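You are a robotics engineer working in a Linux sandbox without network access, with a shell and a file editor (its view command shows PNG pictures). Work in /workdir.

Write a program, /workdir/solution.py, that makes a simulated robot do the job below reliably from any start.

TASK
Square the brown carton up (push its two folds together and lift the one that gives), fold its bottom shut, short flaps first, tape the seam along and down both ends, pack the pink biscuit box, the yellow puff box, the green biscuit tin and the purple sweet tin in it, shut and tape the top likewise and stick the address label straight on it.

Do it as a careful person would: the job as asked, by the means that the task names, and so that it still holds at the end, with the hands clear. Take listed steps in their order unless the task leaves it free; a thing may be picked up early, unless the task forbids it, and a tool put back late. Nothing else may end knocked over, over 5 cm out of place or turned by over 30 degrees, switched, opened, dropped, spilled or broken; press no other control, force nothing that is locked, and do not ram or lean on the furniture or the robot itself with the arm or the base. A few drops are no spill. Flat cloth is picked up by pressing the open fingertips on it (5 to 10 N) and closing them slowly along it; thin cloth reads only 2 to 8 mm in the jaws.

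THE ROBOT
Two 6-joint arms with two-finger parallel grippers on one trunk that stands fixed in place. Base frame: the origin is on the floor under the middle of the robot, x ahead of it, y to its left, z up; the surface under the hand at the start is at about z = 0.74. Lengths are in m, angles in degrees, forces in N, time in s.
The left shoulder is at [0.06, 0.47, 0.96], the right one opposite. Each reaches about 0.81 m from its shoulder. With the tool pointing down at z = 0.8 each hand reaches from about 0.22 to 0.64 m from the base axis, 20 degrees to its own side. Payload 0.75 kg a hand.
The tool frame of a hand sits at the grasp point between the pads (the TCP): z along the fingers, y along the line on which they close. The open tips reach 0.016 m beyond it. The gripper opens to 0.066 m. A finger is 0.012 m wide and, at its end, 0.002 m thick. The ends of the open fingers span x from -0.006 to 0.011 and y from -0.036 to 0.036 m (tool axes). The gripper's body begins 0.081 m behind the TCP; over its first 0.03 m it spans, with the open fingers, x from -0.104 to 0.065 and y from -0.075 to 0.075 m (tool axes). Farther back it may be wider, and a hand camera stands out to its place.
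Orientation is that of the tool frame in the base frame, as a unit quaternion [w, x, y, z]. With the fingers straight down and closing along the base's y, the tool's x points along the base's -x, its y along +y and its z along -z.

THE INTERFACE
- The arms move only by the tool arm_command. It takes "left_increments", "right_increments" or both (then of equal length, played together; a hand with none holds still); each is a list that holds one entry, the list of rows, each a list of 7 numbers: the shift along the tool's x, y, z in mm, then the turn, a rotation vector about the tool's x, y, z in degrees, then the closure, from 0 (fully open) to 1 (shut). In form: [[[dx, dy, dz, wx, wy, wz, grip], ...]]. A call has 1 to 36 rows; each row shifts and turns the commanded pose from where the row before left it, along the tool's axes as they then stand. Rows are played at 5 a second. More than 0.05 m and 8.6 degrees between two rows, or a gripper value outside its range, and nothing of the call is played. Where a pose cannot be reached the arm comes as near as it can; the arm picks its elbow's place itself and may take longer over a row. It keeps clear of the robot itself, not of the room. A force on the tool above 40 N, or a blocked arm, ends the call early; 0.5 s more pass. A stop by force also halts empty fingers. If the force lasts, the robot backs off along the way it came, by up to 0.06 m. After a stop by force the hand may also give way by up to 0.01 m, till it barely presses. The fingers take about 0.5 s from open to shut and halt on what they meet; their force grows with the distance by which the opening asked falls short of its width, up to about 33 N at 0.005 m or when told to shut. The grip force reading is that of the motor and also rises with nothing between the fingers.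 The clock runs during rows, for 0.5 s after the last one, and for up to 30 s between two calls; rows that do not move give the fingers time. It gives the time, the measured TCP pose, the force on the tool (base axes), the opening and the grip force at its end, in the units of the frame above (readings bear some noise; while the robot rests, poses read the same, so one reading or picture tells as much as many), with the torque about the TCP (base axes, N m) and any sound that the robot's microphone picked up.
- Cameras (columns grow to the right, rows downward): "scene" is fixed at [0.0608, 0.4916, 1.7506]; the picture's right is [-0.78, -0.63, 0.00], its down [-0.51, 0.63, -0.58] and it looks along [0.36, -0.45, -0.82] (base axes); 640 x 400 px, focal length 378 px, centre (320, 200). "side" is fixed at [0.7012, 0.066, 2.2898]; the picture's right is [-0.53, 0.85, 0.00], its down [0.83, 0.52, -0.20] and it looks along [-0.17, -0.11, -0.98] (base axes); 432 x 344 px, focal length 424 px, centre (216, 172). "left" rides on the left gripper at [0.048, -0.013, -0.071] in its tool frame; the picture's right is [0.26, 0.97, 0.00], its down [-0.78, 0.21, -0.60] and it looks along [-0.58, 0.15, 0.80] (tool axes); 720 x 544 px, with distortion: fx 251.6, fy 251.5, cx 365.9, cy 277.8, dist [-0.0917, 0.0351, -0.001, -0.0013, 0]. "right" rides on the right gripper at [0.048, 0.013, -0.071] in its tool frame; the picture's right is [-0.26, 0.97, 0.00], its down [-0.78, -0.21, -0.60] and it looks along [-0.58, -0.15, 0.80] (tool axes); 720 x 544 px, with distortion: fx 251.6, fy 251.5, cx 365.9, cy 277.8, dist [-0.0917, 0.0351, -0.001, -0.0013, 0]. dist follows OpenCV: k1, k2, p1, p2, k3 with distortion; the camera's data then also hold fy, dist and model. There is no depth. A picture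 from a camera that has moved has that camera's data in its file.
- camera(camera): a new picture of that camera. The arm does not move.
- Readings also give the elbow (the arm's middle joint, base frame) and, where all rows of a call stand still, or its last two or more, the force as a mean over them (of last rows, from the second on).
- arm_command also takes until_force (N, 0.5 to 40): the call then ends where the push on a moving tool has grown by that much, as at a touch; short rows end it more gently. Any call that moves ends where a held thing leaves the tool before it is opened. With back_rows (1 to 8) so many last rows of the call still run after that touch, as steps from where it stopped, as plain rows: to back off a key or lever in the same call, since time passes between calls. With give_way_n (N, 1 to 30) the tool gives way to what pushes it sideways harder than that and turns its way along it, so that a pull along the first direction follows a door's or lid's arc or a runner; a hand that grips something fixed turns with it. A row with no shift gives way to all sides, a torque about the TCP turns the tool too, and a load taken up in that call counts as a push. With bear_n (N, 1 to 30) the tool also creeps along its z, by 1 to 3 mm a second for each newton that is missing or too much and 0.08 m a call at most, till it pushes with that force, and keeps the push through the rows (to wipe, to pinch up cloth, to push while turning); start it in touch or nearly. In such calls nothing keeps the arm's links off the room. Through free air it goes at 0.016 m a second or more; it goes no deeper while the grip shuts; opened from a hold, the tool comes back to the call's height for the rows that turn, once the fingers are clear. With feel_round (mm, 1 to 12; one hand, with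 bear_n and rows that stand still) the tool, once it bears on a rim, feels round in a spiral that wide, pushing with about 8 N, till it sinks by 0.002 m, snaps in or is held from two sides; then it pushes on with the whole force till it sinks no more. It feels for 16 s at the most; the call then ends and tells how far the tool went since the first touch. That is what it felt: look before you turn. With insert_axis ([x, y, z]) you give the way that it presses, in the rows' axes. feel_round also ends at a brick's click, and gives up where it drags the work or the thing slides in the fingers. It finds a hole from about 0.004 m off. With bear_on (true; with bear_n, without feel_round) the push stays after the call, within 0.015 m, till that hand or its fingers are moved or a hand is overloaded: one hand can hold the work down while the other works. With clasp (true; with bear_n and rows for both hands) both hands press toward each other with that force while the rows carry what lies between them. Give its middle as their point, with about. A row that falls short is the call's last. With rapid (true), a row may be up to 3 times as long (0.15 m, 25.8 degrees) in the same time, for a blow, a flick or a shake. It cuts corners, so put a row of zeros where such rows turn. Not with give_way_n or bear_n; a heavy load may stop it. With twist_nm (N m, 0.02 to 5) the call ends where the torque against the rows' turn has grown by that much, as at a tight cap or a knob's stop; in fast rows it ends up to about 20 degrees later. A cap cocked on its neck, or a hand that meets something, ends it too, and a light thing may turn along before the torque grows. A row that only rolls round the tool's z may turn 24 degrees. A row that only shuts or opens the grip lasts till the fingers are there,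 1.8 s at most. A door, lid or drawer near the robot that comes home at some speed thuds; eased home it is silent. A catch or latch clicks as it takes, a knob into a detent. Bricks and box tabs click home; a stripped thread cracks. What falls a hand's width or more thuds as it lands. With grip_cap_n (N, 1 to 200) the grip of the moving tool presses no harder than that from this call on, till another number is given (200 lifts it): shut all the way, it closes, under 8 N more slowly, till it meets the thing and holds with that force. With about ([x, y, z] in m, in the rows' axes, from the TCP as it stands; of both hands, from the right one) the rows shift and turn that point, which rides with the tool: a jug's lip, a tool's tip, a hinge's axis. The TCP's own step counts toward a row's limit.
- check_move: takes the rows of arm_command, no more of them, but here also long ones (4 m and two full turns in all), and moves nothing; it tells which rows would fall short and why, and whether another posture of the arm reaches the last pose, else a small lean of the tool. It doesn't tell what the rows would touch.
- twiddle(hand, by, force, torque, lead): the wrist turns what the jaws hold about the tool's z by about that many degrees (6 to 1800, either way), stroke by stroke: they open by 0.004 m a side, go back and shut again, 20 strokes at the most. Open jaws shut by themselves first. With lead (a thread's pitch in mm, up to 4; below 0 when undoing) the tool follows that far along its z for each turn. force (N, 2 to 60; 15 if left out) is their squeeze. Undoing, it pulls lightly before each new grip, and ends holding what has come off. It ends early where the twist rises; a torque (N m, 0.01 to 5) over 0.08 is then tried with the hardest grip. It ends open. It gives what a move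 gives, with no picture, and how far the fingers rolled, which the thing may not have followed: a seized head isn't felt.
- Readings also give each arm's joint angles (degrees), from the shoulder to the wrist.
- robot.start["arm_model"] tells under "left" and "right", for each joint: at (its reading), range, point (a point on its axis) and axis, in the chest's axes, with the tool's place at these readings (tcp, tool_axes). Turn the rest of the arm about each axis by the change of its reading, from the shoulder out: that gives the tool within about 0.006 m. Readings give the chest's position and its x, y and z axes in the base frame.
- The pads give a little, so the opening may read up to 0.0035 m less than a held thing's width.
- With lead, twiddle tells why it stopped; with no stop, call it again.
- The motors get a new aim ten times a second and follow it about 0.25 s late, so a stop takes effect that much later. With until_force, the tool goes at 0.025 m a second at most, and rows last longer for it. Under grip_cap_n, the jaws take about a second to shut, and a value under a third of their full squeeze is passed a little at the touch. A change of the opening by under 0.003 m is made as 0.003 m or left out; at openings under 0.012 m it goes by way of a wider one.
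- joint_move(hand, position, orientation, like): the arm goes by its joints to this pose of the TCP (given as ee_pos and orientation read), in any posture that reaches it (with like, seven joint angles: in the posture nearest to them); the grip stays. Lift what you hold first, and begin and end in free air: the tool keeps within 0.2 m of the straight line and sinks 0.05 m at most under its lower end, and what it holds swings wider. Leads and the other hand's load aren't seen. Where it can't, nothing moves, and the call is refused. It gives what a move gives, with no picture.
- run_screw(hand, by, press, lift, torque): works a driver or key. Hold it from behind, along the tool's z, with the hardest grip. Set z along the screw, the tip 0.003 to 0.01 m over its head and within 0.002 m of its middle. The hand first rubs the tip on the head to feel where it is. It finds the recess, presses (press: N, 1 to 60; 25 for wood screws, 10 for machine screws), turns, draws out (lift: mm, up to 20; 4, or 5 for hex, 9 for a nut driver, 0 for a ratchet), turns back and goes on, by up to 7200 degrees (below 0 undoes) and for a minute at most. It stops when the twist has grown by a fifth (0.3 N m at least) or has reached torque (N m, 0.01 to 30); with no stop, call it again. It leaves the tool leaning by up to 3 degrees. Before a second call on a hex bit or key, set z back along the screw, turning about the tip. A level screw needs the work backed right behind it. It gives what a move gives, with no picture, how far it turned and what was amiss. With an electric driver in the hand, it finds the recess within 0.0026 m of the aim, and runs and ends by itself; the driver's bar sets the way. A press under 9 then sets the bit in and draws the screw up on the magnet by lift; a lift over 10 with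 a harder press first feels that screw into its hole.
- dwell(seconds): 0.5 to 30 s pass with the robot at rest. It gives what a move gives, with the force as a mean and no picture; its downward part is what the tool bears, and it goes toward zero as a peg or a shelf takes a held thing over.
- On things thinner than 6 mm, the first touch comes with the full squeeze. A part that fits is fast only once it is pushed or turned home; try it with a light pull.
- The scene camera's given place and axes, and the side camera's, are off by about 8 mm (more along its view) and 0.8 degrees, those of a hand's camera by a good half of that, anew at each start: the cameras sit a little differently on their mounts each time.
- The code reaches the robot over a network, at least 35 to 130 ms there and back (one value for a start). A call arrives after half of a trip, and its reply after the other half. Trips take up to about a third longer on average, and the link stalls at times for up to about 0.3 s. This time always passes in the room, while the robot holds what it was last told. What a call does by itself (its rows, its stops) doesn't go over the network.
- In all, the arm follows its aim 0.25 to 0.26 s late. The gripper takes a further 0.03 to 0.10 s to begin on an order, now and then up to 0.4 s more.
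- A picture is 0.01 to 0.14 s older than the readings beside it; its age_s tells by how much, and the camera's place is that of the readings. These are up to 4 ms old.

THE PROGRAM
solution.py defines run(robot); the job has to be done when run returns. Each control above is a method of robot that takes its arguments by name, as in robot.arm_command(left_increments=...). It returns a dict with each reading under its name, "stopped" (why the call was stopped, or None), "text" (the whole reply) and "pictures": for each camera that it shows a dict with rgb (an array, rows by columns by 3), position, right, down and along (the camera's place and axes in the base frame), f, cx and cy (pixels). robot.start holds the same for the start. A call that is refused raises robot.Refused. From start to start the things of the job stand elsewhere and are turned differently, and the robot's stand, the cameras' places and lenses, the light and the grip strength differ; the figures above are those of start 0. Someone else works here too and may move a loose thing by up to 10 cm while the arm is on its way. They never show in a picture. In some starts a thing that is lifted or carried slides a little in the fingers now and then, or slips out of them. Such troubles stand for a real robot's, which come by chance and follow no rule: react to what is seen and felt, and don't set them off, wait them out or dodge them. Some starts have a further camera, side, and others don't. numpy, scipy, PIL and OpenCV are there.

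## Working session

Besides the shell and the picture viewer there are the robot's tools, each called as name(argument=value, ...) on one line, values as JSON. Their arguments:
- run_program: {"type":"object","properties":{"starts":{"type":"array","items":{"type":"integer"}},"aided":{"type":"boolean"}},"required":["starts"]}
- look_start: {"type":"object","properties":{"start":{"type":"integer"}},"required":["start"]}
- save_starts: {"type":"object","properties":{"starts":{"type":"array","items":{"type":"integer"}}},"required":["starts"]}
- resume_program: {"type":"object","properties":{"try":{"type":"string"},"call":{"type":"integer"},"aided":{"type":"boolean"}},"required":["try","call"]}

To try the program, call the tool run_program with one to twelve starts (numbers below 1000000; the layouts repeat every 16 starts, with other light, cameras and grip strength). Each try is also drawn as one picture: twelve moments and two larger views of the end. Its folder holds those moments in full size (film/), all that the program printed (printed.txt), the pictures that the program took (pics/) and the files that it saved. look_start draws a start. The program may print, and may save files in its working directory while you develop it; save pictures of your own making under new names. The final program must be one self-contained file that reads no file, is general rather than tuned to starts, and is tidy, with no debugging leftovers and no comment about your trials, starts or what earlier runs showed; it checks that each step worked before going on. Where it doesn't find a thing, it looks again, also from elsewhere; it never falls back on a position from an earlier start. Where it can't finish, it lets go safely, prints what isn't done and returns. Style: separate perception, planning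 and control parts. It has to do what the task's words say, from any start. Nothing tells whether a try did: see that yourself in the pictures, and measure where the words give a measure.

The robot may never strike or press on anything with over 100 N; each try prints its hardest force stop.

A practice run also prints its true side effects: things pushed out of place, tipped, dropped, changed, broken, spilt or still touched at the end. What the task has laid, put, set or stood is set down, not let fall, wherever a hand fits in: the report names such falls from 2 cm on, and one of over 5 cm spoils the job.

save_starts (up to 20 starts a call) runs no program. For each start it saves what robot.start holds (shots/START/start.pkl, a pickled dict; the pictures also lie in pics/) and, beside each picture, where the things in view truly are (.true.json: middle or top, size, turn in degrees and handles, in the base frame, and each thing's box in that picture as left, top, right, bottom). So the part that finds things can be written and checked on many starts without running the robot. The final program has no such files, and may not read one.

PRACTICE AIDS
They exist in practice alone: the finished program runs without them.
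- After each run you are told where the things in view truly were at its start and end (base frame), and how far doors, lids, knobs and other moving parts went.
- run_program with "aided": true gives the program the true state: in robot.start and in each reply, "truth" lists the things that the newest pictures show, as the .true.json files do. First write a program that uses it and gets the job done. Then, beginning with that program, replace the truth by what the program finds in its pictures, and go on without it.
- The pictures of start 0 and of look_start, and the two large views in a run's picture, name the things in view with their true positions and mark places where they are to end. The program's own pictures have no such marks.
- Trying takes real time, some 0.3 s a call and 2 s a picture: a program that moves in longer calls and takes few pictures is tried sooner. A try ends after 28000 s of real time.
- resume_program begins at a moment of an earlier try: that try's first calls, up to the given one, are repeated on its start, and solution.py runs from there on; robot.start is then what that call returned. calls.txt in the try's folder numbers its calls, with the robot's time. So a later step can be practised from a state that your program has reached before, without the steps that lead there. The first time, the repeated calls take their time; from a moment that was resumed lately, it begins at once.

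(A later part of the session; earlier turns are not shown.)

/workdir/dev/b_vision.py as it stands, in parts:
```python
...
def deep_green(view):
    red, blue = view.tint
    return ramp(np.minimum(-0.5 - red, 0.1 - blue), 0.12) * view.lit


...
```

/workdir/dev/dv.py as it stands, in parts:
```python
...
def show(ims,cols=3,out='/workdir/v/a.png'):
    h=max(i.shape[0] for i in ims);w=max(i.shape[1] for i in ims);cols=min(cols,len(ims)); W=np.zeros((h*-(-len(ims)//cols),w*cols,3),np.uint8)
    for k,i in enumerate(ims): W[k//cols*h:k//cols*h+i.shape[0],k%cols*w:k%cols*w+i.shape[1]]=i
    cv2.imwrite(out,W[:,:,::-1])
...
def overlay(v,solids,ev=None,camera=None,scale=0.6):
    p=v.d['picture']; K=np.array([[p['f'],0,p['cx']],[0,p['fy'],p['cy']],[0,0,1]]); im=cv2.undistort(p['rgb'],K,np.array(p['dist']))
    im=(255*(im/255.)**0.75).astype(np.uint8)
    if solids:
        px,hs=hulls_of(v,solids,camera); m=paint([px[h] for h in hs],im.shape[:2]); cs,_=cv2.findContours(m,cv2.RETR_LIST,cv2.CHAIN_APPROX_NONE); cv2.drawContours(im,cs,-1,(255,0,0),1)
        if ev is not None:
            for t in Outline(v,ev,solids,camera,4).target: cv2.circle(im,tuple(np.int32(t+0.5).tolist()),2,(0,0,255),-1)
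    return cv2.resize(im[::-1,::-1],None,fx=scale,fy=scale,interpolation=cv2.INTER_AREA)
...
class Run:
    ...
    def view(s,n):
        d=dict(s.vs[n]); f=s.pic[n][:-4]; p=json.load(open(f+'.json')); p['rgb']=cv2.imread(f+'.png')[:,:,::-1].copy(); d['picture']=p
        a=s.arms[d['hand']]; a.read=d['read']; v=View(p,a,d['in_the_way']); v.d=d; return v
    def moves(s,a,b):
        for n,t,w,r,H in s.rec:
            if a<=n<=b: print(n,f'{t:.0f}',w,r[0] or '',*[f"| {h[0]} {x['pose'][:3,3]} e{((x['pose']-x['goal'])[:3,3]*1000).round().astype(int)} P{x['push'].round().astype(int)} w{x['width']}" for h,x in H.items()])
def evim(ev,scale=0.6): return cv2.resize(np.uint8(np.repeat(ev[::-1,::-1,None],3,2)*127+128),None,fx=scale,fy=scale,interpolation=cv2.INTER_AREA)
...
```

```bash
cd /workdir/dev; cat > q38.py <<'E'
exec(open('dv.py').read())
ims=[]; R=Run('143')
for n in (524,527):
    v=R.view(n)
    ims+=[overlay(v,[],scale=0.6),evim(deep_green(v),0.6)]
v=R.view(392); ims+=[overlay(v,[],scale=0.6)]
show(ims,2); R.moves(388,395)
E
python3 q38.py
```

```text
389 638 ('pack', 2040)  | l [ 0.354 -0.021  0.914] e[-1 -1 -1] P[0 0 0] w0.0659
390 639 ('pack', 2040)  | l [ 0.354 -0.021  0.835] e[-1 -1  1] P[0 0 0] w0.0659
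391 640 ('pack', 2042)  | l [ 0.354 -0.02   0.834] e[-2  0 -1] P[0 0 0] w0.0659
393 642 ('pack', 2049)  | l [ 0.355 -0.024  0.802] e[ 1 -4 17] P[0 0 0] w0.0646
394 649 ('pack', 2050)  | l [ 0.358 -0.023  0.796] e[ 4 -3 11] P[0 0 0] w0.0466
395 651 ('let_go', 2207)  | l [ 0.359 -0.023  0.797] e[ 5 -3 13] P[0 0 0] w0.0608
```

View /workdir/v/a.png

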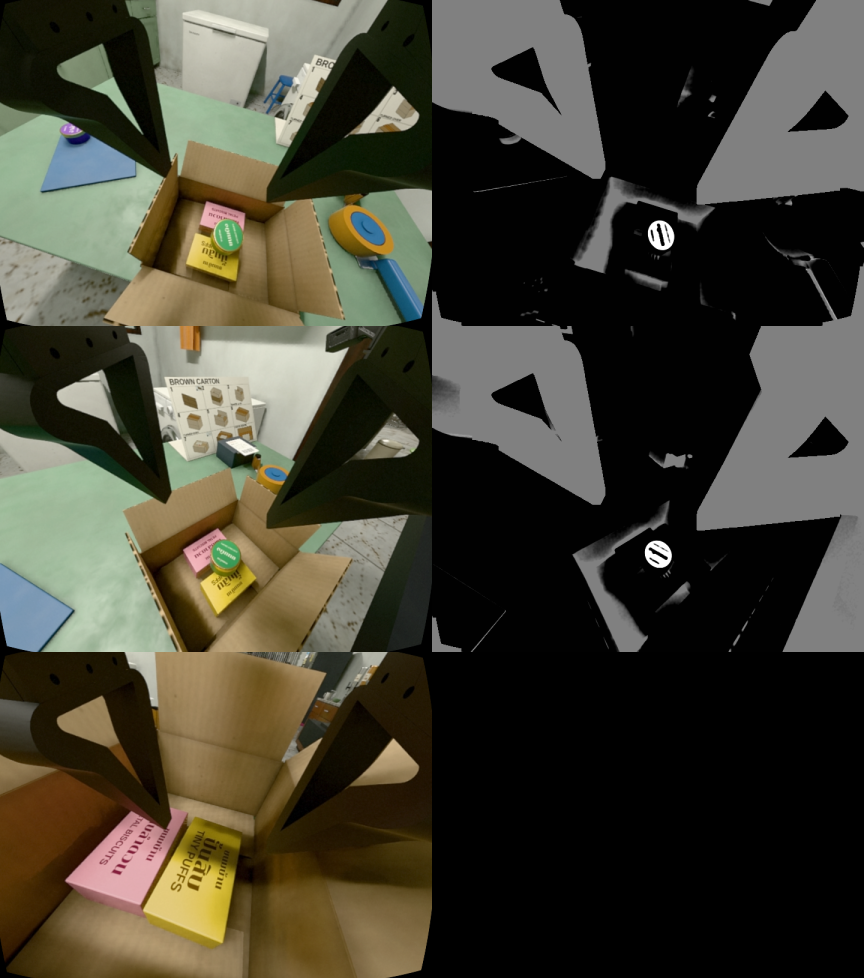

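```bash
cd /workdir/dev; ls; wc -l a_geom.py b_vision.py b_zplan.py c_control.py d_job.py z_run.py; cat mk; cat /tmp/x.py; cat x15.py
```

```text
a_geom.py
b_vision.py
b_zplan.py
bak
bak2
bak3
bak4
base0.py
c_control.py
cal.pkl
cal0.py
cal1.py
cal2.py
cal3.py
cals.pkl
d_job.py
drop
dry.py
dry2.py
dv.py
e1.py
e10.py
e11.py
e12.py
e13.py
e14.py
e2.py
e3.py
e4.py
e5.py
e6.py
e7.py
e8.py
e9.py
ed.py
ends.py
final_134.py
fr.py
fr2.py
gl
gs.txt
gunout_f.pkl
gunout_n.pkl
gunset.pkl
harness.py
hyp0.pkl
hyp1.pkl
last
lg
mk
mont.py
mv.py
old_d_task.txt
old_harness.txt
q1.py
q10.py
q11.py
q12.py
q13.py
q14.py
q15.py
q16.py
q17.py
q18.py
q19.py
q2.py
q20.py
q21.py
q22.py
q23.py
q24.py
q25.py
q26.py
q27.py
q28.py
q29.py
q3.py
q30.py
q31.py
q32.py
q33.py
q34.py
q35.py
q36.py
q37.py
q38.py
q4.py
q5.py
q6.py
q7.py
q8.py
q9.py
rl
sm
stiff.py
t.py
t1.py
t2.py
t3.py
x1.py
x10.py
x11.py
x12.py
x13.py
x14.py
x15.py
x2.py
x3.py
x4.py
x5.py
x6.py
x7.py
x8.py
x9.py
z_run.py
   200 a_geom.py
   570 b_vision.py
   422 b_zplan.py
   286 c_control.py
   735 d_job.py
    18 z_run.py
  2231 total
#!/bin/bash
# ./mk 'python lines' : dev build ; ./mk final : final build
cd /workdir/dev
if [ "$1" = final ]; then cat a_geom.py b_vision.py b_zplan.py c_control.py d_job.py z_run.py > ../solution.py
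else cat a_geom.py b_vision.py b_zplan.py c_control.py d_job.py z_run.py harness.py > ../solution.py; if [ -f "$1" ]; then cat $1 >> ../solution.py; else echo "$1" >> ../solution.py; fi; fi
python3 -m py_compile ../solution.py
RESUME='/workdir/runs/135_start406/state_332.pkl'
def drop_goods(j, plan):
    """plan: name -> list of events: float d = open the fingers once within d of the carton's middle (negative: once that far below the rim);
    tuple (x, y, azimuth) = set the thing down turned by 90 degrees first."""
    j.surveyed = j.surveyed or dict(j.things)
    g = globals(); fg = find_goods
    def spy(view, name, floors, *a):
        T = fg(view, name, floors, *a)
        if not (len(floors) == 2 and floors[1] == TABLE): log('    goods', view.n, name, None if T is None else (T[:3, 3], round(heading(T[:3, 0])), T[2, 1:3].round().astype(int).tolist()), true_thing(name))
        return T
    g['find_goods'] = spy
    send = Body.send; todo = [None]
    def slipping(b, steps, options):
        if len(j.left.held) and 'left' in steps and todo[0] is not None:
            P = np.array([at(inv(j.carton.rim), forward('left', s[0])[:3, 3]) for s in steps['left']]); d = todo[0]
            hit = np.hypot(P[:, 0], P[:, 1]) < d if d > 0 else (np.hypot(P[:, 0], P[:, 1]) < 0.06) & (P[:, 2] < 0.1 + d)
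            if hit.any():
                k = int(np.argmax(hit)) + 1; todo[0] = None
                send(b, {h: s[:k] for h, s in steps.items()}, options); log('DROP', at(inv(j.carton.rim), j.left.pose[:3, 3]))
                j.left.held = NOTHING; j.left.aim = j.left.joints; j.left.synced = False
                b.hold(6, left=OPEN); raise Trouble('dropped')
        return send(b, steps, options)
    Body.send = slipping
    def tell(tag, name):
        TAP.camera(camera='scene'); log(tag, TAP.n, name, true_thing(name), 'in rim', at(inv(j.carton.rim), TAP.truth[name]['centre']))
    def topple(name, x, y, az):
        b = j.body; T = j.see_thing(name); G = touch(T[:3, 3] - 0.02 * Z, tool(90, -25), FINGERTIP)
        b.approach(0.1, {'left': OPEN}, left=[raised(G, 0.1), G]); b.hold(6, cap=GENTLE, left=SHUT); b.move(0.1, left=raised(G, 0.1))
        E = touch((x, y, TABLE + 0.031), tool(az, 62), FINGERTIP)
        b.approach(0.08, left=[raised(E, 0.12), E]); b.hold(6, left=OPEN); b.move(0.08, left=raised(E, 0.12)); j.grips[name] = 1; j.park(); tell('TOPPLED', name)
    for name, events in plan:
        events = list(events); fails = 0
        while fails < 3:
            try:
                if todo[0] is None and events:
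                    e = events.pop(0)
                    if isinstance(e, tuple): topple(name, *e); todo[0] = events.pop(0) if events else None
                    else: todo[0] = e
                j.pack(name); break
            except (Trouble, TAP.Refused) as e:
                fails += str(e) != 'dropped'; log('  ?', e)
                if str(e) == 'dropped': j.grips[name] = 1
                with suppress(Trouble): j.let_go(False)
                tell('LANDED', name)
        else: log('FAILED', name); return
        todo[0] = None; tell('END', name)
def EXPERIMENT(j):
    j.grips = Counter()
    drop_goods(j, zip(GOODS, ((), (-0.03,), ((0.48, 0.2, -10), 0.17, 0.02), ((0.5, 0.22, 10), 0.24, 0.07))))
def drop_goods(j, plan):
    """plan: name -> list of events: float d = open the fingers once within d of the carton's middle (negative: once that far below the rim);
    tuple (x, y, azimuth) = set the thing down turned by 90 degrees first."""
    j.surveyed = j.surveyed or dict(j.things)
    g = globals(); fg = find_goods
    def spy(view, name, floors, *a):
        T = fg(view, name, floors, *a)
        if not (len(floors) == 2 and floors[1] == TABLE): log('    goods', view.n, name, None if T is None else (T[:3, 3], round(heading(T[:3, 0])), T[2, 1:3].round().astype(int).tolist()), true_thing(name))
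        return T
    g['find_goods'] = spy
    send = Body.send; todo = [None]
    def slipping(b, steps, options):
        if len(j.left.held) and 'left' in steps and todo[0] is not None:
            P = np.array([at(inv(j.carton.rim), forward('left', s[0])[:3, 3]) for s in steps['left']]); d = todo[0]
            hit = np.hypot(P[:, 0], P[:, 1]) < d if d > 0 else (np.hypot(P[:, 0], P[:, 1]) < 0.06) & (P[:, 2] < 0.1 + d)
            if hit.any():
                k = int(np.argmax(hit)) + 1; todo[0] = None
                send(b, {h: s[:k] for h, s in steps.items()}, options); log('DROP', at(inv(j.carton.rim), j.left.pose[:3, 3]))
                j.left.held = NOTHING; j.left.aim = j.left.joints; j.left.synced = False
                b.hold(6, left=OPEN); raise Trouble('dropped')
        return send(b, steps, options)
    Body.send = slipping
    def tell(tag, name):
        TAP.camera(camera='scene'); log(tag, TAP.n, name, true_thing(name), 'in rim', at(inv(j.carton.rim), TAP.truth[name]['centre']))
    def topple(name, x, y, az):
        b = j.body; T = j.see_thing(name); G = touch(T[:3, 3] - 0.02 * Z, tool(90, -25), FINGERTIP)
        b.approach(0.1, {'left': OPEN}, left=[raised(G, 0.1), G]); b.hold(6, cap=GENTLE, left=SHUT); b.move(0.1, left=raised(G, 0.1))
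        E = touch((x, y, TABLE + 0.031), tool(az, 62), FINGERTIP)
        b.approach(0.08, left=[raised(E, 0.12), E]); b.hold(6, left=OPEN); b.move(0.08, left=raised(E, 0.12)); j.grips[name] = 1; j.park(); tell('TOPPLED', name)
    for name, events in plan:
        events = list(events); fails = 0
        while fails < 3:
            try:
                if todo[0] is None and events:
                    e = events.pop(0)
                    if isinstance(e, tuple): topple(name, *e); todo[0] = events.pop(0) if events else None
                    else: todo[0] = e
                j.pack(name); break
            except (Trouble, TAP.Refused) as e:
                fails += str(e) != 'dropped'; log('  ?', e)
                if str(e) == 'dropped': j.grips[name] = 1
                with suppress(Trouble): j.let_go(False)
                tell('LANDED', name)
        else: log('FAILED', name); return
        todo[0] = None; tell('END', name)
```

```bash
cd /workdir/dev; for f in a_geom b_vision b_zplan c_control d_job z_run; do diff -u bak4/$f.py $f.py; done
```

```text
--- bak4/a_geom.py	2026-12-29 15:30:15.487555949 +0000
+++ a_geom.py	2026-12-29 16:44:25.296526820 +0000
@@ -6,7 +6,7 @@
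 """
 
 import re
-from collections import deque
+from collections import Counter, deque
 from contextlib import suppress
 from functools import partial
 from itertools import cycle
--- bak4/b_vision.py	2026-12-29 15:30:15.487703249 +0000
+++ b_vision.py	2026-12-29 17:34:13.663191999 +0000
@@ -5,7 +5,7 @@
 # ======================================================================
 
 BOXES, TINS = ("pink biscuit box", "yellow puff box"), ("green biscuit tin", "purple sweet tin")
-GUN, LABEL = "tape gun", "address label"
+GOODS, GUN, LABEL = BOXES + TINS, "tape gun", "address label"
 CARD, FLAP, HALF_LENGTH, HALF_WIDTH, HALF_HEIGHT, SHORT_DROP = 0.0035, 0.075, 0.11, 0.075, 0.048, 0.004
 BOX_SIZE, TIN_SIZE, BOARD = (0.09, 0.052, 0.036), (0.056, 0.056, 0.037), 0.008
 LABEL_SIZE, FEEDER_TOP = (0.114, 0.076, 0.0004), TABLE + 0.075
@@ -36,6 +36,7 @@
         rgb = cv2.undistort(np.ascontiguousarray(picture["rgb"]), lens, np.asarray(picture["dist"], float))
         rgb = cv2.GaussianBlur(rgb.astype(np.float32), (0, 0), 0.8) + 6
         self.light = rgb.mean(axis=2)
+        self.brightness = self.light / np.percentile(self.light, 99.5)
         self.raw_tint = np.log(rgb[..., ::2] / rgb[..., 1:2])
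 
     @property
@@ -99,6 +100,21 @@
     return ramp(np.minimum(np.minimum(red + 0.1, -0.06 - blue), 3 * (0.02 - 0.3 * blue - red)), 0.1) * view.lit
 
 
+def golden(view):
+    red, blue = view.tint
+    return ramp(np.minimum(red + 0.58, -0.6 - blue), 0.12) * view.lit
+
+
+def purple(view):
+    red, blue = view.tint
+    return ramp(np.minimum(red - 0.03, blue - 0.2), 0.12) * view.lit
+
+
+def deep_green(view):
+    red, blue = view.tint
+    return ramp(np.minimum(-0.5 - red, 0.1 - blue), 0.12) * view.lit
+
+
 def sky_blue(view):
     red, blue = view.tint
     return ramp(np.minimum(blue - 0.1, -0.2 - red), 0.12) * view.lit
@@ -113,14 +129,17 @@
 
 def white(view):
     red, blue = view.tint
-    bright = view.light / np.percentile(view.light, 99.5) - 0.68
-    return ramp(np.minimum(bright, np.minimum(red + 0.14, blue + 0.22)), 0.08) * ~view.hidden
+    return ramp(np.minimum(view.brightness - 0.68, np.minimum(red + 0.14, blue + 0.22)), 0.08) * ~view.hidden
 
 
 def glare(view):
     red, blue = view.tint
-    bright = view.light / np.percentile(view.light, 99.5) - 0.8
-    return ramp(np.minimum(bright, np.minimum(0.12 - np.abs(red - 0.03), 0.2 - np.abs(blue))), 0.06) * ~view.hidden
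+    pale = np.minimum(0.12 - np.abs(red - 0.03), 0.2 - np.abs(blue))
+    return ramp(np.minimum(view.brightness - 0.8, pale), 0.06) * ~view.hidden
+
+
+def well_lit(colour, view):
+    return np.minimum(colour(view), ramp(view.brightness - 0.4, 0.08) * ~view.hidden)
 
 
 def block(T, size, centre=(0, 0, 0)):
@@ -133,12 +152,25 @@
 
 # Shapes, as convex solids. The goods and the label have their frame in the middle of their top.
 
+def size_of(name):
+    return BOX_SIZE if name in BOXES else TIN_SIZE
+
+
 def box_shape(T):
     return [block(T, BOX_SIZE, (0, 0, -BOX_SIZE[2] / 2))]
 
 
+def upper_face_of_box(T):
+    return [solid[np.argsort(solid[:, 2])[4:]] for solid in box_shape(T)]
+
+
 def tin_shape(T):
-    return [drum(T, TIN_SIZE, (0, 0, -TIN_SIZE[2] / 2))]
+    """The lid, and the whole tin."""
+    return [drum(T, (*TIN_SIZE[:2], height), (0, 0, -height / 2)) for height in (0.01, TIN_SIZE[2])]
+
+
+def goods_shape(name, T):
+    return (box_shape if name in BOXES else tin_shape)(T)[-1:]
 
 
 def label_shape(T):
@@ -399,15 +431,16 @@
     return carton if fits_well(agree, clash, 50 * len(views)) else None
 
 
-def find_shape(view, colour, shape_at, rests, period, expected=None, glossy=False, telltale=None, leanings=()):
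+def find_shape(view, colours, shape_at, rests, period, expected=None, telltale=None, leanings=()):
     """The frame of a thing, or None.
 
+    The first of the colours is its own; the others may show on it too.
     Its rests are its frames at no shift and turn, the likeliest first; in the others it may rock a little.
     Its leanings are such frames from which it may be far off in height and tilt, as it lies propped on something.
     A telltale is a colour that only the first of its solids has.
     """
-    own = colour(view)
-    evidence = np.maximum(own, glare(view)) if glossy else own
+    own, *others = (colour(view) for colour in colours)
+    evidence = np.max([own, *others], axis=0)
     marks = np.maximum(telltale(view), 0) if telltale else np.zeros_like(own)
     turns, found = range(-period // 2, period // 2, 15), []
     for rank, rest in enumerate([*rests, *leanings]):
@@ -431,7 +464,7 @@
                           (0.01, 0.01, 8, 0, 0, 0))
         for start in starts:
             numbers, agree, clash = fit_outline([view], [evidence], shape, start, spread, reaches=(20, 12, 8, 4, 3))
-            shares = [share_of(view, image, [part]) for image, part in zip([marks, own][not telltale:], shape(numbers))]
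+            shares = [share_of(view, image, part) for image, part in zip([marks, own][not telltale:], shape(numbers))]
             frame = moved(*numbers[:2], wrap(numbers[2], period), *numbers[3:] * propped) @ rest
             possible = np.all(np.abs(numbers[3:]) <= 3.3 * spread[3:]) and is_leaning(frame) == propped
             if possible and fits_well(agree, clash, 40 if propped else 25) and min(shares) > 0.15:
@@ -441,10 +474,14 @@
     return max(found, key=lambda entry: entry[0])[1] if found else None
 
 
-def share_of(view, evidence, solids):
-    """How much of what is in sight of some solids shows the evidence."""
-    pixels, hulls = hulls_of(view, solids)
-    inside = (paint([pixels[h] for h in hulls], evidence.shape) > 0) & ~view.hidden
+def in_sight(view, solid):
+    pixels, hulls = hulls_of(view, [solid])
+    return (paint([pixels[hulls[0]]], view.light.shape) > 0) & ~view.hidden
+
+
+def share_of(view, evidence, solid):
+    """How much of what is in sight of a solid shows the evidence."""
+    inside = in_sight(view, solid)
     return np.sum(evidence[inside] > 0.3) / (inside.sum() + 100)
 
 
@@ -456,7 +493,7 @@
     return cv2.remap(np.float32(image), pixels[..., 0], pixels[..., 1], cv2.INTER_LINEAR)
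 
 
-def find_tin(view, purple, height):
+def find_tin(view, is_purple, height):
     """The frame of the purple or the green tin, found by the golden rim of its lid, or None."""
     red, blue = view.tint
     middle = pose(view.at_height(view.centre * (1, 0.6), height))
@@ -465,21 +502,49 @@
     radius = np.hypot(*np.mgrid[-36:37, -36:37])
     masks = abs(radius - 26.5) < 1.2, abs(radius - 33) < 2, radius < 20
     rim, around, inside = (np.float32(mask / mask.sum()) for mask in masks)
-    score = cv2.filter2D(ridge, -1, rim - around) * ((cv2.filter2D(lid, -1, inside) > 0) == purple)
+    lid_fits = ((cv2.filter2D(lid, -1, inside) > 0) == is_purple) & (cv2.filter2D(gold, -1, inside) < 0.4)
+    score = cv2.filter2D(ridge, -1, rim - around) * lid_fits
     best = np.unravel_index(score.argmax(), score.shape)
     return shifted(middle, np.r_[np.array(best) / 1000 - 0.25, 0]) if score[best] > 0.42 else None
 
 
-def find_thing(view, name, expected=None, floor=TABLE + BOARD):
+def find_goods(view, name, floors, expected=None):
+    """The frame of a box or tin on one of some floors, or None. It may have toppled; upside down counts as upright."""
+    (length, width, height), colour = size_of(name), (pink, yellow, deep_green, purple)[GOODS.index(name)]
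+    upright = [pose((floor + height) * Z) for floor in floors]
+    on_side = [pose((0, -height / 2, floor + width / 2), rot_x(90)) for floor in floors]
     if name in BOXES:
-        colour = pink if "pink" in name else yellow
-        return find_shape(view, colour, box_shape, [pose((floor + BOX_SIZE[2]) * Z)], 180, expected, glossy=True)
-    if name in TINS:
-        return find_tin(view, "purple" in name, floor + TIN_SIZE[2])
+        rests = [upright[-1], on_side[-1], pose((height / 2, 0, floors[-1] + length / 2), rot_y(90))]
+        tinged = (colour, glare, brown if colour is pink else colour)   # the table's green light browns pink sides
+        searches = [*(partial(find_shape, view, (colour, glare), box_shape, [T], 180, expected) for T in upright),
+                    partial(find_shape, view, tinged, box_shape, rests, 180, expected),
+                    partial(find_shape, view, (partial(well_lit, colour), glare), upper_face_of_box, rests, 180)]
+    else:
+        colours = (colour, glare, golden)
+        searches = [*(partial(find_tin, view, colour is purple, T[2, 3]) for T in upright),
+                    partial(find_shape, view, colours, tin_shape, on_side[::-1], 360, None, yellow),
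+                    partial(find_shape, view, colours, partial(goods_shape, name), upright[::-1], 15)]
+    return next((place for place in (search() for search in searches) if place is not None), None)
+
+
+def on_its_floor(view, name, place):
+    """The frame of a box or tin, moved along the line of sight onto the order board if its blue surrounds the foot."""
+    solid, = goods_shape(name, place)
+    middle, (red, blue) = solid.mean(axis=0), view.tint
+    foot = (solid - middle) * (1.25, 1.25, 0) + (*middle[:2], TABLE + BOARD)
+    ground = (in_sight(view, foot) & ~in_sight(view, solid)) * (red < -0.12) * view.lit
+    floor = TABLE + BOARD * (np.sum(ground[blue < -0.05]) < 2 * np.sum(ground[blue > 0.05]) + 20)
+    return pose(view.at_height(view.project(place[:3, 3]), place[2, 3] - solid[:, 2].min() + floor), place[:3, :3])
+
+
+def find_thing(view, name, expected=None):
+    if name in GOODS:
+        place = find_goods(view, name, (TABLE + BOARD, TABLE), expected)
+        return None if place is None else on_its_floor(view, name, place)
     if name == GUN:
         rests = (GUN_LYING, GUN_OVERTURNED, *GUN_ON_EDGE)
-        return find_shape(view, blue_or_orange, gun_shape, rests, 360, expected, False, sky_blue, GUN_LEANING)
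-    return find_shape(view, white, label_shape, [pose(FEEDER_TOP * Z)], 180, expected)
+        return find_shape(view, [blue_or_orange], gun_shape, rests, 360, expected, sky_blue, GUN_LEANING)
+    return find_shape(view, [white], label_shape, [pose(FEEDER_TOP * Z)], 180, expected)
 
 
 def find_hanging_label(view, expected):
--- bak4/b_zplan.py	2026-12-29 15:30:15.487738489 +0000
+++ b_zplan.py	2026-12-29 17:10:16.035671878 +0000
@@ -101,7 +101,7 @@
 # Planning: hand poses for the work
 # ======================================================================
 
-END_WALL = HALF_LENGTH + CARD
+END_WALL, INNER_FLOOR = HALF_LENGTH + CARD, 0.005 - 2 * HALF_HEIGHT
 STOP_OPENING = 0.005
 ROLLER_RADIUS, OPENING_PER_TWIST = 0.011, 0.0003
 ROLLER = pose((0.140, -0.051, -0.003), np.c_[(-cosd(55), -sind(55), 0), (0, 0, 1), (cosd(145), sind(145), 0)])
@@ -262,10 +262,26 @@
 def place_in_carton(name):
     """Where a thing's top is to end, in the frame Carton.rim: boxes side by side, and a tin on each."""
     side = 1 if name in (BOXES[0], TINS[0]) else -1
-    floor = 0.005 - 2 * HALF_HEIGHT
     if name in BOXES:
-        return pose((side * 0.032, 0, floor + BOX_SIZE[2] + 0.006), rot_y(-11 * side) @ rot_z(-90))
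-    return pose((side * 0.032, 0, floor + BOX_SIZE[2] + TIN_SIZE[2] + 0.005), rot_x(-5))
+        return pose((side * 0.032, 0, INNER_FLOOR + BOX_SIZE[2] + 0.006), rot_y(-11 * side) @ rot_z(-90))
+    return pose((side * 0.032, 0, INNER_FLOOR + BOX_SIZE[2] + TIN_SIZE[2] + 0.005), rot_x(-5))
+
+
+def goods_grasp(name, thing, rim):
+    """The grasp of a box or tin that lies flat. In the carton it leans off the nearer long wall."""
+    turn = wrap(heading(thing[:3, 0]) + 70, 180) - 70 if name in BOXES else 0
+    lean = -11 * np.clip((inv(rim) @ thing)[0, 3] / 0.032, -1, 1) * (name in BOXES and is_in_carton(thing, rim))
+    return pose(thing[:3, 3], rot_vec(rim[:3, 1] * lean) @ rot_z(turn)) @ gripping_goods(name)
+
+
+def on_top_of(name, thing, left, up):
+    """Fingertips on a box or tin, with the hand leaning away from the carton's left end."""
+    solid, = goods_shape(name, thing)
+    return touch(np.r_[solid[:, :2].mean(axis=0), solid[:, 2].max()] + (0, left, up), tool(-90, 38), (0.008, 0, 0.017))
+
+
+def is_in_carton(thing, rim, half_length=HALF_LENGTH):
+    return bool(np.all(np.abs((inv(rim) @ thing)[:2, 3]) < (HALF_WIDTH, half_length)))
 
 
 def carrying(grasp, over_carton):
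@@ -298,8 +314,7 @@
 def obstacles_among(things):
     here = np.eye(4)
     solids = {GUN: zip(gun_shape(here), (False, True)), LABEL: [([(-0.057, -0.06, -0.075), (0.086, 0.06, 0)], False)],
-              **dict.fromkeys(BOXES, [(box_shape(here)[0], False)]),
-              **dict.fromkeys(TINS, [(tin_shape(here)[0], True)])}
+              **{name: [(*goods_shape(name, here), name in TINS)] for name in GOODS}}
     return [Obstacle(place, *solid) for name, place in things.items() for solid in solids[name]]
 
 
@@ -316,21 +331,26 @@
     return max(places, key=lambda place: min(0.016, room_at(place, hand_poses, things)))
 
 
-# Ways of a tape gun that has fallen, each a list of its frames:
+# Ways of a thing that has fallen, each a list of its frames:
 
-def gun_grips(gun):
-    """Hand poses in the gun's frame: on the handle while it lies, on the roll while it stands on edge."""
-    if is_on_edge(gun):
-        downs = [unit(-np.sign(gun[2, 1]) * Y - plumb * gun[2, :3]) for plumb in (0.7, 0)]
+def grips_on(name, thing):
+    """Hand poses in a thing's frame: across toppled goods; on the gun's handle, or on its roll while on edge."""
+    if name in GOODS:
+        down = -thing[2, :3]
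+        point = -size_of(name)[2] / 2 * Z - (np.abs(down) @ size_of(name) / 2 - 0.018) * down
+        return [touch(point, aim_tool(down, np.cross(down, z)), FINGERTIP) for z in (Z, -Z)]
+    if is_on_edge(thing):
+        downs = [unit(-np.sign(thing[2, 1]) * Y - plumb * thing[2, :3]) for plumb in (0.7, 0)]
         return [touch(GUN_HUB - 0.026 * down, aim_tool(down, x), FINGERTIP) for down in downs for x in (X, -X)]
-    past_plate = 0 if lies_properly(gun) else 0.03
-    return [pose(GUN_GRASP[:3, 3] - past_plate * X, tool(0, 180 * (gun[2, 2] < 0), roll)) for roll in (180, 0)]
+    past_plate = 0 if lies_properly(thing) else 0.03
+    return [pose(GUN_GRASP[:3, 3] - past_plate * X, tool(0, 180 * (thing[2, 2] < 0), roll)) for roll in (180, 0)]
 
 
-def freest_first(ways, obstacles):
-    """The ways, sorted by how well the gun and the hand on it keep clear of obstacles."""
-    outline = np.vstack([at(inv(ways[0][0]), np.vstack(gun_shape(ways[0][0]))), GUN_NOSE * (1, 1, 0),
-                         *(at(grip, HAND_OUTLINE) for grip in gun_grips(ways[0][0]))])
+def freest_first(name, ways, obstacles):
+    """The ways, sorted by how well the thing and the hand on it keep clear of obstacles."""
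+    start = ways[0][0]
+    own = [at(inv(start), np.vstack(gun_shape(start))), GUN_NOSE * (1, 1, 0)] if name == GUN else box_shape(np.eye(4))
< truncated lines 302-363 >
... 0.33), (-40, 15, 0.33))     # azimuth, tilt, distance
 SQUEEZES = ((0.02, 15), (0.017, 17), (0.023, 17))       # opening of the right fingers, force
 LANES = (0.0, -0.007, 0.007)                            # how far beside the seam the roller aims
 TAPING_PLACE = flat_pose(0.40, -0.038, 51)              # aslant, to spare the right shoulder at the far end
-HANDLE_WIDTHS, ROLL_WIDTHS = (0.019, 0.034), (0.043, 0.064)
+HANDLE_WIDTHS, ROLL_WIDTHS, GOODS_HEIGHTS = (0.019, 0.034), (0.043, 0.064), (0.031, 0.042)
+GENTLE, FIRM = 9, 200                                   # limits of the grip force
 BOTH_OPEN = dict.fromkeys(SIDE, OPEN)
 BOTH_POINTED = dict.fromkeys(SIDE, closure(0.002))
 
@@ -54,7 +55,7 @@
         self.body = Body(robot)
         self.left, self.right = self.body.arms.values()
         self.carton = None
-        self.things = {}
+        self.things, self.surveyed, self.grips = {}, {}, Counter()
         self.squeezes = cycle(SQUEEZES)
         self.lanes = deque(LANES)
         self.lane_tried = False
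@@ -70,7 +71,7 @@
                 ("square the carton up", self.square_up), ("stand it bottom up", self.stand_up), *shutting("bottom"),
                 ("set the carton straight", self.set_straight), ("turn it over", self.turn_over),
                 ("open its flaps wide", self.spread_flaps),
-                *((f"pack the {name}", partial(self.pack, name)) for name in BOXES + TINS),
+                *((f"pack the {name}", partial(self.pack, name)) for name in GOODS),
                 *shutting("top"), ("stick the label on", self.stick_label), ("take the hands away", self.park)]
 
     # ---- looking
@@ -91,15 +92,16 @@
         self.expect(carton)
 
     def survey(self):
-        for hand, names in (("left", BOXES + TINS), ("right", (GUN, LABEL))):
+        for hand, names in (("left", GOODS), ("right", (GUN, LABEL))):
             for outlook in outlooks(hand):
                 missing = [name for name in names if name not in self.things]
                 if missing:
                     view = self.look(hand, *outlook)
                     found = {name: find_thing(view, name) for name in missing}
                     self.things.update({name: place for name, place in found.items() if place is not None})
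-        missing = [name for name in (*BOXES, *TINS, GUN, LABEL) if name not in self.things]
+        missing = [name for name in (*GOODS, GUN, LABEL) if name not in self.things]
         require(not missing, "not seen: " + ", ".join(missing))
+        self.surveyed = dict(self.things)
         self.body.obstacles["leaflet"] = Obstacle(self.things[LABEL], [(0.11, -0.4, -0.1), (0.4, 0.25, 0.2)])
 
     def look(self, hand, target, azimuth, tilt, distance):
@@ -108,13 +110,19 @@
 
     def see_thing(self, name):
         """Measure a thing from close by, where it was last or else wherever it is found."""
-        hand = "left" if name in BOXES + TINS else "right"
+        hand = "left" if name in GOODS else "right"
+
+        def look_for(expected, *outlook):
+            view = self.look(hand, *outlook)
+            view.in_the_way += self.carton.solids() if name in GOODS else []
+            return find_thing(view, name, expected)
+
         for outlook in [None, *outlooks(hand)]:
-            last = self.things[name] if outlook is None else find_thing(self.look(hand, *outlook), name)
+            last = self.things[name] if outlook is None else look_for(None, *outlook)
             for angles in CLOSE_LOOKS if last is not None else ():
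-                place = find_thing(self.look(hand, last[:3, 3], *angles), name, last)
+                place = look_for(last, last[:3, 3], *angles)
                 if place is not None and not is_near(place, last, 0.06):
-                    closer = find_thing(self.look(hand, place[:3, 3], *CLOSE_LOOKS[0]), name, place)
+                    closer = look_for(place, place[:3, 3], *CLOSE_LOOKS[0])
                     place = place if closer is None else closer
                 if place is not None:
                     self.things[name] = place
@@ -288,7 +296,7 @@
         body.move(0.05, **both(lambda h: [rim @ over_short_wall(h, *p) for p in ((0.045, -0.01), (0.04, -0.03))]))
         body.press(left=0, right=0)
         shutting = [closure(opening) for opening in (0.05, 0.036, 0.024, 0.016, 0.011, 0.011)]
-        body.hold(6, cap=200, left=shutting, right=shutting)
+        body.hold(6, cap=FIRM, left=shutting, right=shutting)
 
         aslant = self.expect(Carton.standing(self.carton.stance, TAPING_PLACE, (*self.carton.flaps[:2], 95, 95))).rim
         lift = 0.012 if self.carton.stance == "bottom up" else 0.002
@@ -357,7 +365,7 @@
             raise Trouble("the tape gun is not seen under the fingers")
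         body.move(0.06, right=gun_grasp(blend(gun, seen, 0.5), right.offsets)[0])
         self.gun_home = shifted(gun, -np.clip(gun[1, 3] + 0.375, 0, 0.02) * Y)
-        body.hold(5, cap=200, right=SHUT)
+        body.hold(5, cap=FIRM, right=SHUT)
         require(0.019 < right.width < 0.026, "the handle of the tape gun is not in the fingers")
         right.held = GUN_OUTLINE
         body.move(0.05, right=raising[0])
@@ -390,36 +398,16 @@
             gun = self.see_thing(GUN)
             place = self.gun_home if gun[2, 2] > 0 else turning_place
             if is_on_edge(gun):
-                self.lead_gun(partial(gun_righting, home=self.gun_home, obstacles=obstacles), ROLL_WIDTHS)
+                self.lead(GUN, gun_righting(gun, self.gun_home, obstacles), ROLL_WIDTHS)
             elif is_leaning(gun) or not is_near(gun, place, 0.02, 10):
-                self.lead_gun(partial(gun_dragging, end=place, obstacles=obstacles), HANDLE_WIDTHS)
+                self.lead(GUN, gun_dragging(gun, place, obstacles), HANDLE_WIDTHS)
             elif place is turning_place:
-                self.lead_gun(gun_rolling, HANDLE_WIDTHS)
+                self.lead(GUN, gun_rolling(gun), HANDLE_WIDTHS)
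             else:
                 self.gun_home = None
                 return
         raise Trouble("the tape gun is not back in its place")
 
-    def lead_gun(self, ways_of, widths):
-        """Take the gun by a part that is within some widths, and lead it along one of its ways."""
-        body = self.body
-        end, before, poses = leading(ways_of(self.things[GUN]), self.right)
-        body.approach(0.1, {"right": closure(widths[1] + 0.024)}, right=before + poses)
-        for aside in (0, 0.005, -0.005, 0.01, -0.01):
-            body.move(0.05, right=[T @ pose(aside * Y) for T in (before[-1], poses[0])])
-            if (inv(self.right.pose) @ self.right.goal)[2, 3] < 0.009:
-                break
-            body.move(0.08, right=before[-1] @ pose(aside * Y))
-        else:
-            raise Trouble("the fingers do not pass round the tape gun")
-        body.hold(5, cap=200, right=SHUT)
-        require(widths[0] < self.right.width < widths[1], "the tape gun is not in the fingers")
-        self.things[GUN] = end
-        body.move(0.05, right=poses)
-        body.hold(4, right=closure(widths[1] + 0.034))
-        clear = poses[-1] @ pose(-0.1 * Z)
-        body.move(0.05, right=[within_reach("right", T) for T in (clear, raised(clear, 0.04))])
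-
     def run_tape(self, rim):
         """Roll the tape up the right end, along the seam and down the left end, and cut it by tipping the gun."""
         body, right = self.body, self.right
@@ -558,30 +546,30 @@
     # ---- packing and labelling
 
     def pack(self, name):
-        body, left = self.body, self.left
+        body, left, rim = self.body, self.left, self.see_carton().rim
         body.travel(right=PARK)
-        hold, size = gripping_goods(name), (BOX_SIZE if name in BOXES else TIN_SIZE)
-        rim, place = self.carton.rim, place_in_carton(name)
+        hold, size, place = gripping_goods(name), size_of(name), place_in_carton(name)
         way_in = [within_reach("left", rim @ shifted(place, (-inward * place[0, 3], 0, up)) @ hold, 0.585)
                   for inward, up in ((1, 0.1 - place[2, 3] + size[2]), (0.6, 0.1), (0.1, 0.02), (0, 0))]
-
-        def grasp_of(place):
-            turn = wrap(heading(place[:3, 0]) + 70, 180) - 70 if name in BOXES else 0
-            return flat_pose(*place[:2, 3], turn, place[2, 3]) @ hold
-
-        grasp = grasp_of(self.see_thing(name))
-        for _ in range(3):
+        fallen_in = self.see_in_carton(name) if self.grips[name] else None
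+        if fallen_in is not None:
+            if not (self.grips[name] == 1 and lies_properly(fallen_in) and is_in_carton(fallen_in, rim, 0.035)):
+                return      # it is packed as it lies: the fingers don't get at it
+
+        for looks_left in (2, 1, 0):
+            thing = self.see_goods(name) if fallen_in is None else fallen_in
+            grasp = goods_grasp(name, thing, rim)
             body.approach(0.15, {"left": OPEN}, left=[within_reach("left", raised(grasp, 0.13)), raised(grasp, 0.05),
                                                       grasp, *carrying(grasp, way_in[0]), *way_in])
-            seen = find_thing(body.views("left")[0], name, self.things[name])
-            if seen is None:
-                break
-            grasp, before, self.things[name] = grasp_of(seen), grasp, seen
-            if is_near(grasp, before, 0.015, 10):
+            seen = find_goods(body.views("left")[0], name, [thing[2, 3] - size[2]], thing)
+            if seen is not None and lies_properly(seen) and is_near(goods_grasp(name, seen, rim), grasp, 0.015, 10):
+                grasp = goods_grasp(name, seen, rim)
                 break
-            body.move(0.15, left=within_reach("left", raised(before, 0.13)))
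+            if looks_left:
+                body.move(0.15, left=within_reach("left", raised(grasp, 0.13)))
+        self.grips[name] += 1
         body.move(0.06, left=[raised(grasp, 0.03), grasp])
-        body.hold(6, cap=9, left=SHUT)
+        body.hold(6, cap=GENTLE, left=SHUT)
         require(abs(left.width - size[1] + 0.001) < 0.004, f"the {name} is not in the fingers")
         left.held = block(inv(hold), size, (0, 0, -size[2] / 2))
         body.move(0.13, left=[*carrying(grasp, way_in[0]), *way_in[:2]])
@@ -593,6 +581,41 @@
         body.hold(3, left=closure(size[1] + 0.007))
         body.move(0.1, left=way_in[2::-1])
 
+    def see_in_carton(self, name):
+        """Where in the carton a box or tin lies, or None."""
+        rim = self.carton.rim
+        floors = rim[2, 3] + INNER_FLOOR + np.array([0] if name in BOXES else [BOX_SIZE[2], 0])
+        for azimuth in (0, -50):
+            place = find_goods(self.look("left", (*rim[:2, 3], floors[0]), azimuth, 0, 0.33), name, floors)
+            if place is not None and is_in_carton(place, rim):
+                return place
+        return None
+
+    def see_goods(self, name):
+        """Measure a box or tin. If it has fallen beside the carton or on its side, that is put right first."""
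+        carton = self.body.obstacles["carton"]
+        others = obstacles_among({other: self.things[other] for other in GOODS[GOODS.index(name) + 1:]})
+        for _ in range(5):
+            place = self.see_thing(name)
+            grasps = ([goods_grasp(name, place, self.carton.rim)] if lies_properly(place) else
+                      [place @ grip for grip in grips_on(name, place)])
+            if all(crowding_by(carton, grasp) for grasp in grasps):
+                self.draw_aside(name, place)
+            elif lies_properly(place):
+                return place
+            else:
+                self.lead(name, goods_righting(name, place, self.surveyed[name], [carton, *others]), GOODS_HEIGHTS)
+        raise Trouble(f"the {name} does not come to lie flat and free")
+
+    def draw_aside(self, name, place):
+        body, tips = self.body, partial(on_top_of, name, place)
+        body.approach(0.08, {"left": closure(0.015)}, left=[tips(0.04, 0.09), tips(0, 0.008), tips(0.06, 0)])
+        body.press(left=-4 * Z)
+        body.move(0.03, left=[tips(0, 0), tips(0.06, 0)])
+        body.press(left=0)
+        body.move(0.08, left=tips(0.06, 0.08))
+        self.things[name] = shifted(place, 0.06 * Y)
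+
     def stick_label(self):
         body = self.body
         if not len(self.right.held):
@@ -616,7 +639,7 @@
         body.approach(0.08, {"right": closure(0.026)}, right=[
             label @ pinching_label(*place) for place in ((-0.09, 0.07), (-0.075, 0), (-0.045, 0), (-0.035, 0.15, 80))])
         body.move(0.04, right=label @ pinching_label(-0.045, 0))
-        body.hold(4, cap=200, right=SHUT)
+        body.hold(4, cap=FIRM, right=SHUT)
         self.label_taken, self.right.held = True, LABEL_OUTLINE
         body.move(0.03, right=[label @ pinching_label(-0.043, 0.02), label @ pinching_label(-0.038, 0.05)])
         body.move(0.05, right=[label @ pinching_label(-0.038, 0.1, 65), label @ pinching_label(-0.038, 0.15, 80)])
@@ -654,7 +677,7 @@
     def see_label_on(self, rim):
         for azimuth, tilt in ((-50, 15), (-10, 25), (-90, 30)):
             view = self.look("left", at(rim, (-0.03, 0, 0)), azimuth, tilt, 0.24)
-            stuck = find_shape(view, white, label_shape, [pose((rim[2, 3] + 0.002) * Z)], 180)
+            stuck = find_shape(view, [white], label_shape, [pose((rim[2, 3] + 0.002) * Z)], 180)
             if stuck is not None and is_near(rim, stuck, 0.06):
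                 return stuck
         return None
@@ -670,6 +693,27 @@
 
     # ---- ending, and getting out of trouble
 
+    def lead(self, name, ways, widths):
+        """Take a fallen thing by a part that is within some widths, and lead it along one of its ways."""
+        body, (hand, cap) = self.body, ("left", GENTLE) if name in GOODS else ("right", FIRM)
+        arm = body.arms[hand]
+        end, before, poses = leading(name, ways, arm, body.obstacles["carton"])
+        body.approach(0.1, {hand: closure(widths[1] + 0.024)}, **{hand: before + poses})
+        for aside in (0, 0.005, -0.005, 0.01, -0.01):
+            body.move(0.05, **{hand: [T @ pose(aside * Y) for T in (before[-1], poses[0])]})
+            if (inv(arm.pose) @ arm.goal)[2, 3] < 0.009:
+                break
+            body.move(0.08, **{hand: before[-1] @ pose(aside * Y)})
+        else:
+            raise Trouble(f"the fingers do not pass round the {name}")
+        body.hold(6, cap=cap, **{hand: SHUT})
+        require(widths[0] < arm.width < widths[1], f"the {name} is not in the fingers")
+        self.things[name] = end
+        body.move(0.05, **{hand: poses})
+        body.hold(4, **{hand: closure(widths[1] + 0.034)})
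+        clear = poses[-1] @ pose(-0.1 * Z)
+        body.move(0.05, **{hand: [within_reach(hand, T) for T in (clear, raised(clear, 0.04))]})
+
     def park(self):
         empty = [hand for hand, arm in self.body.arms.items() if not len(arm.held)]
         self.body.travel(dict.fromkeys(empty, OPEN), left=PARK, right=PARK)
```

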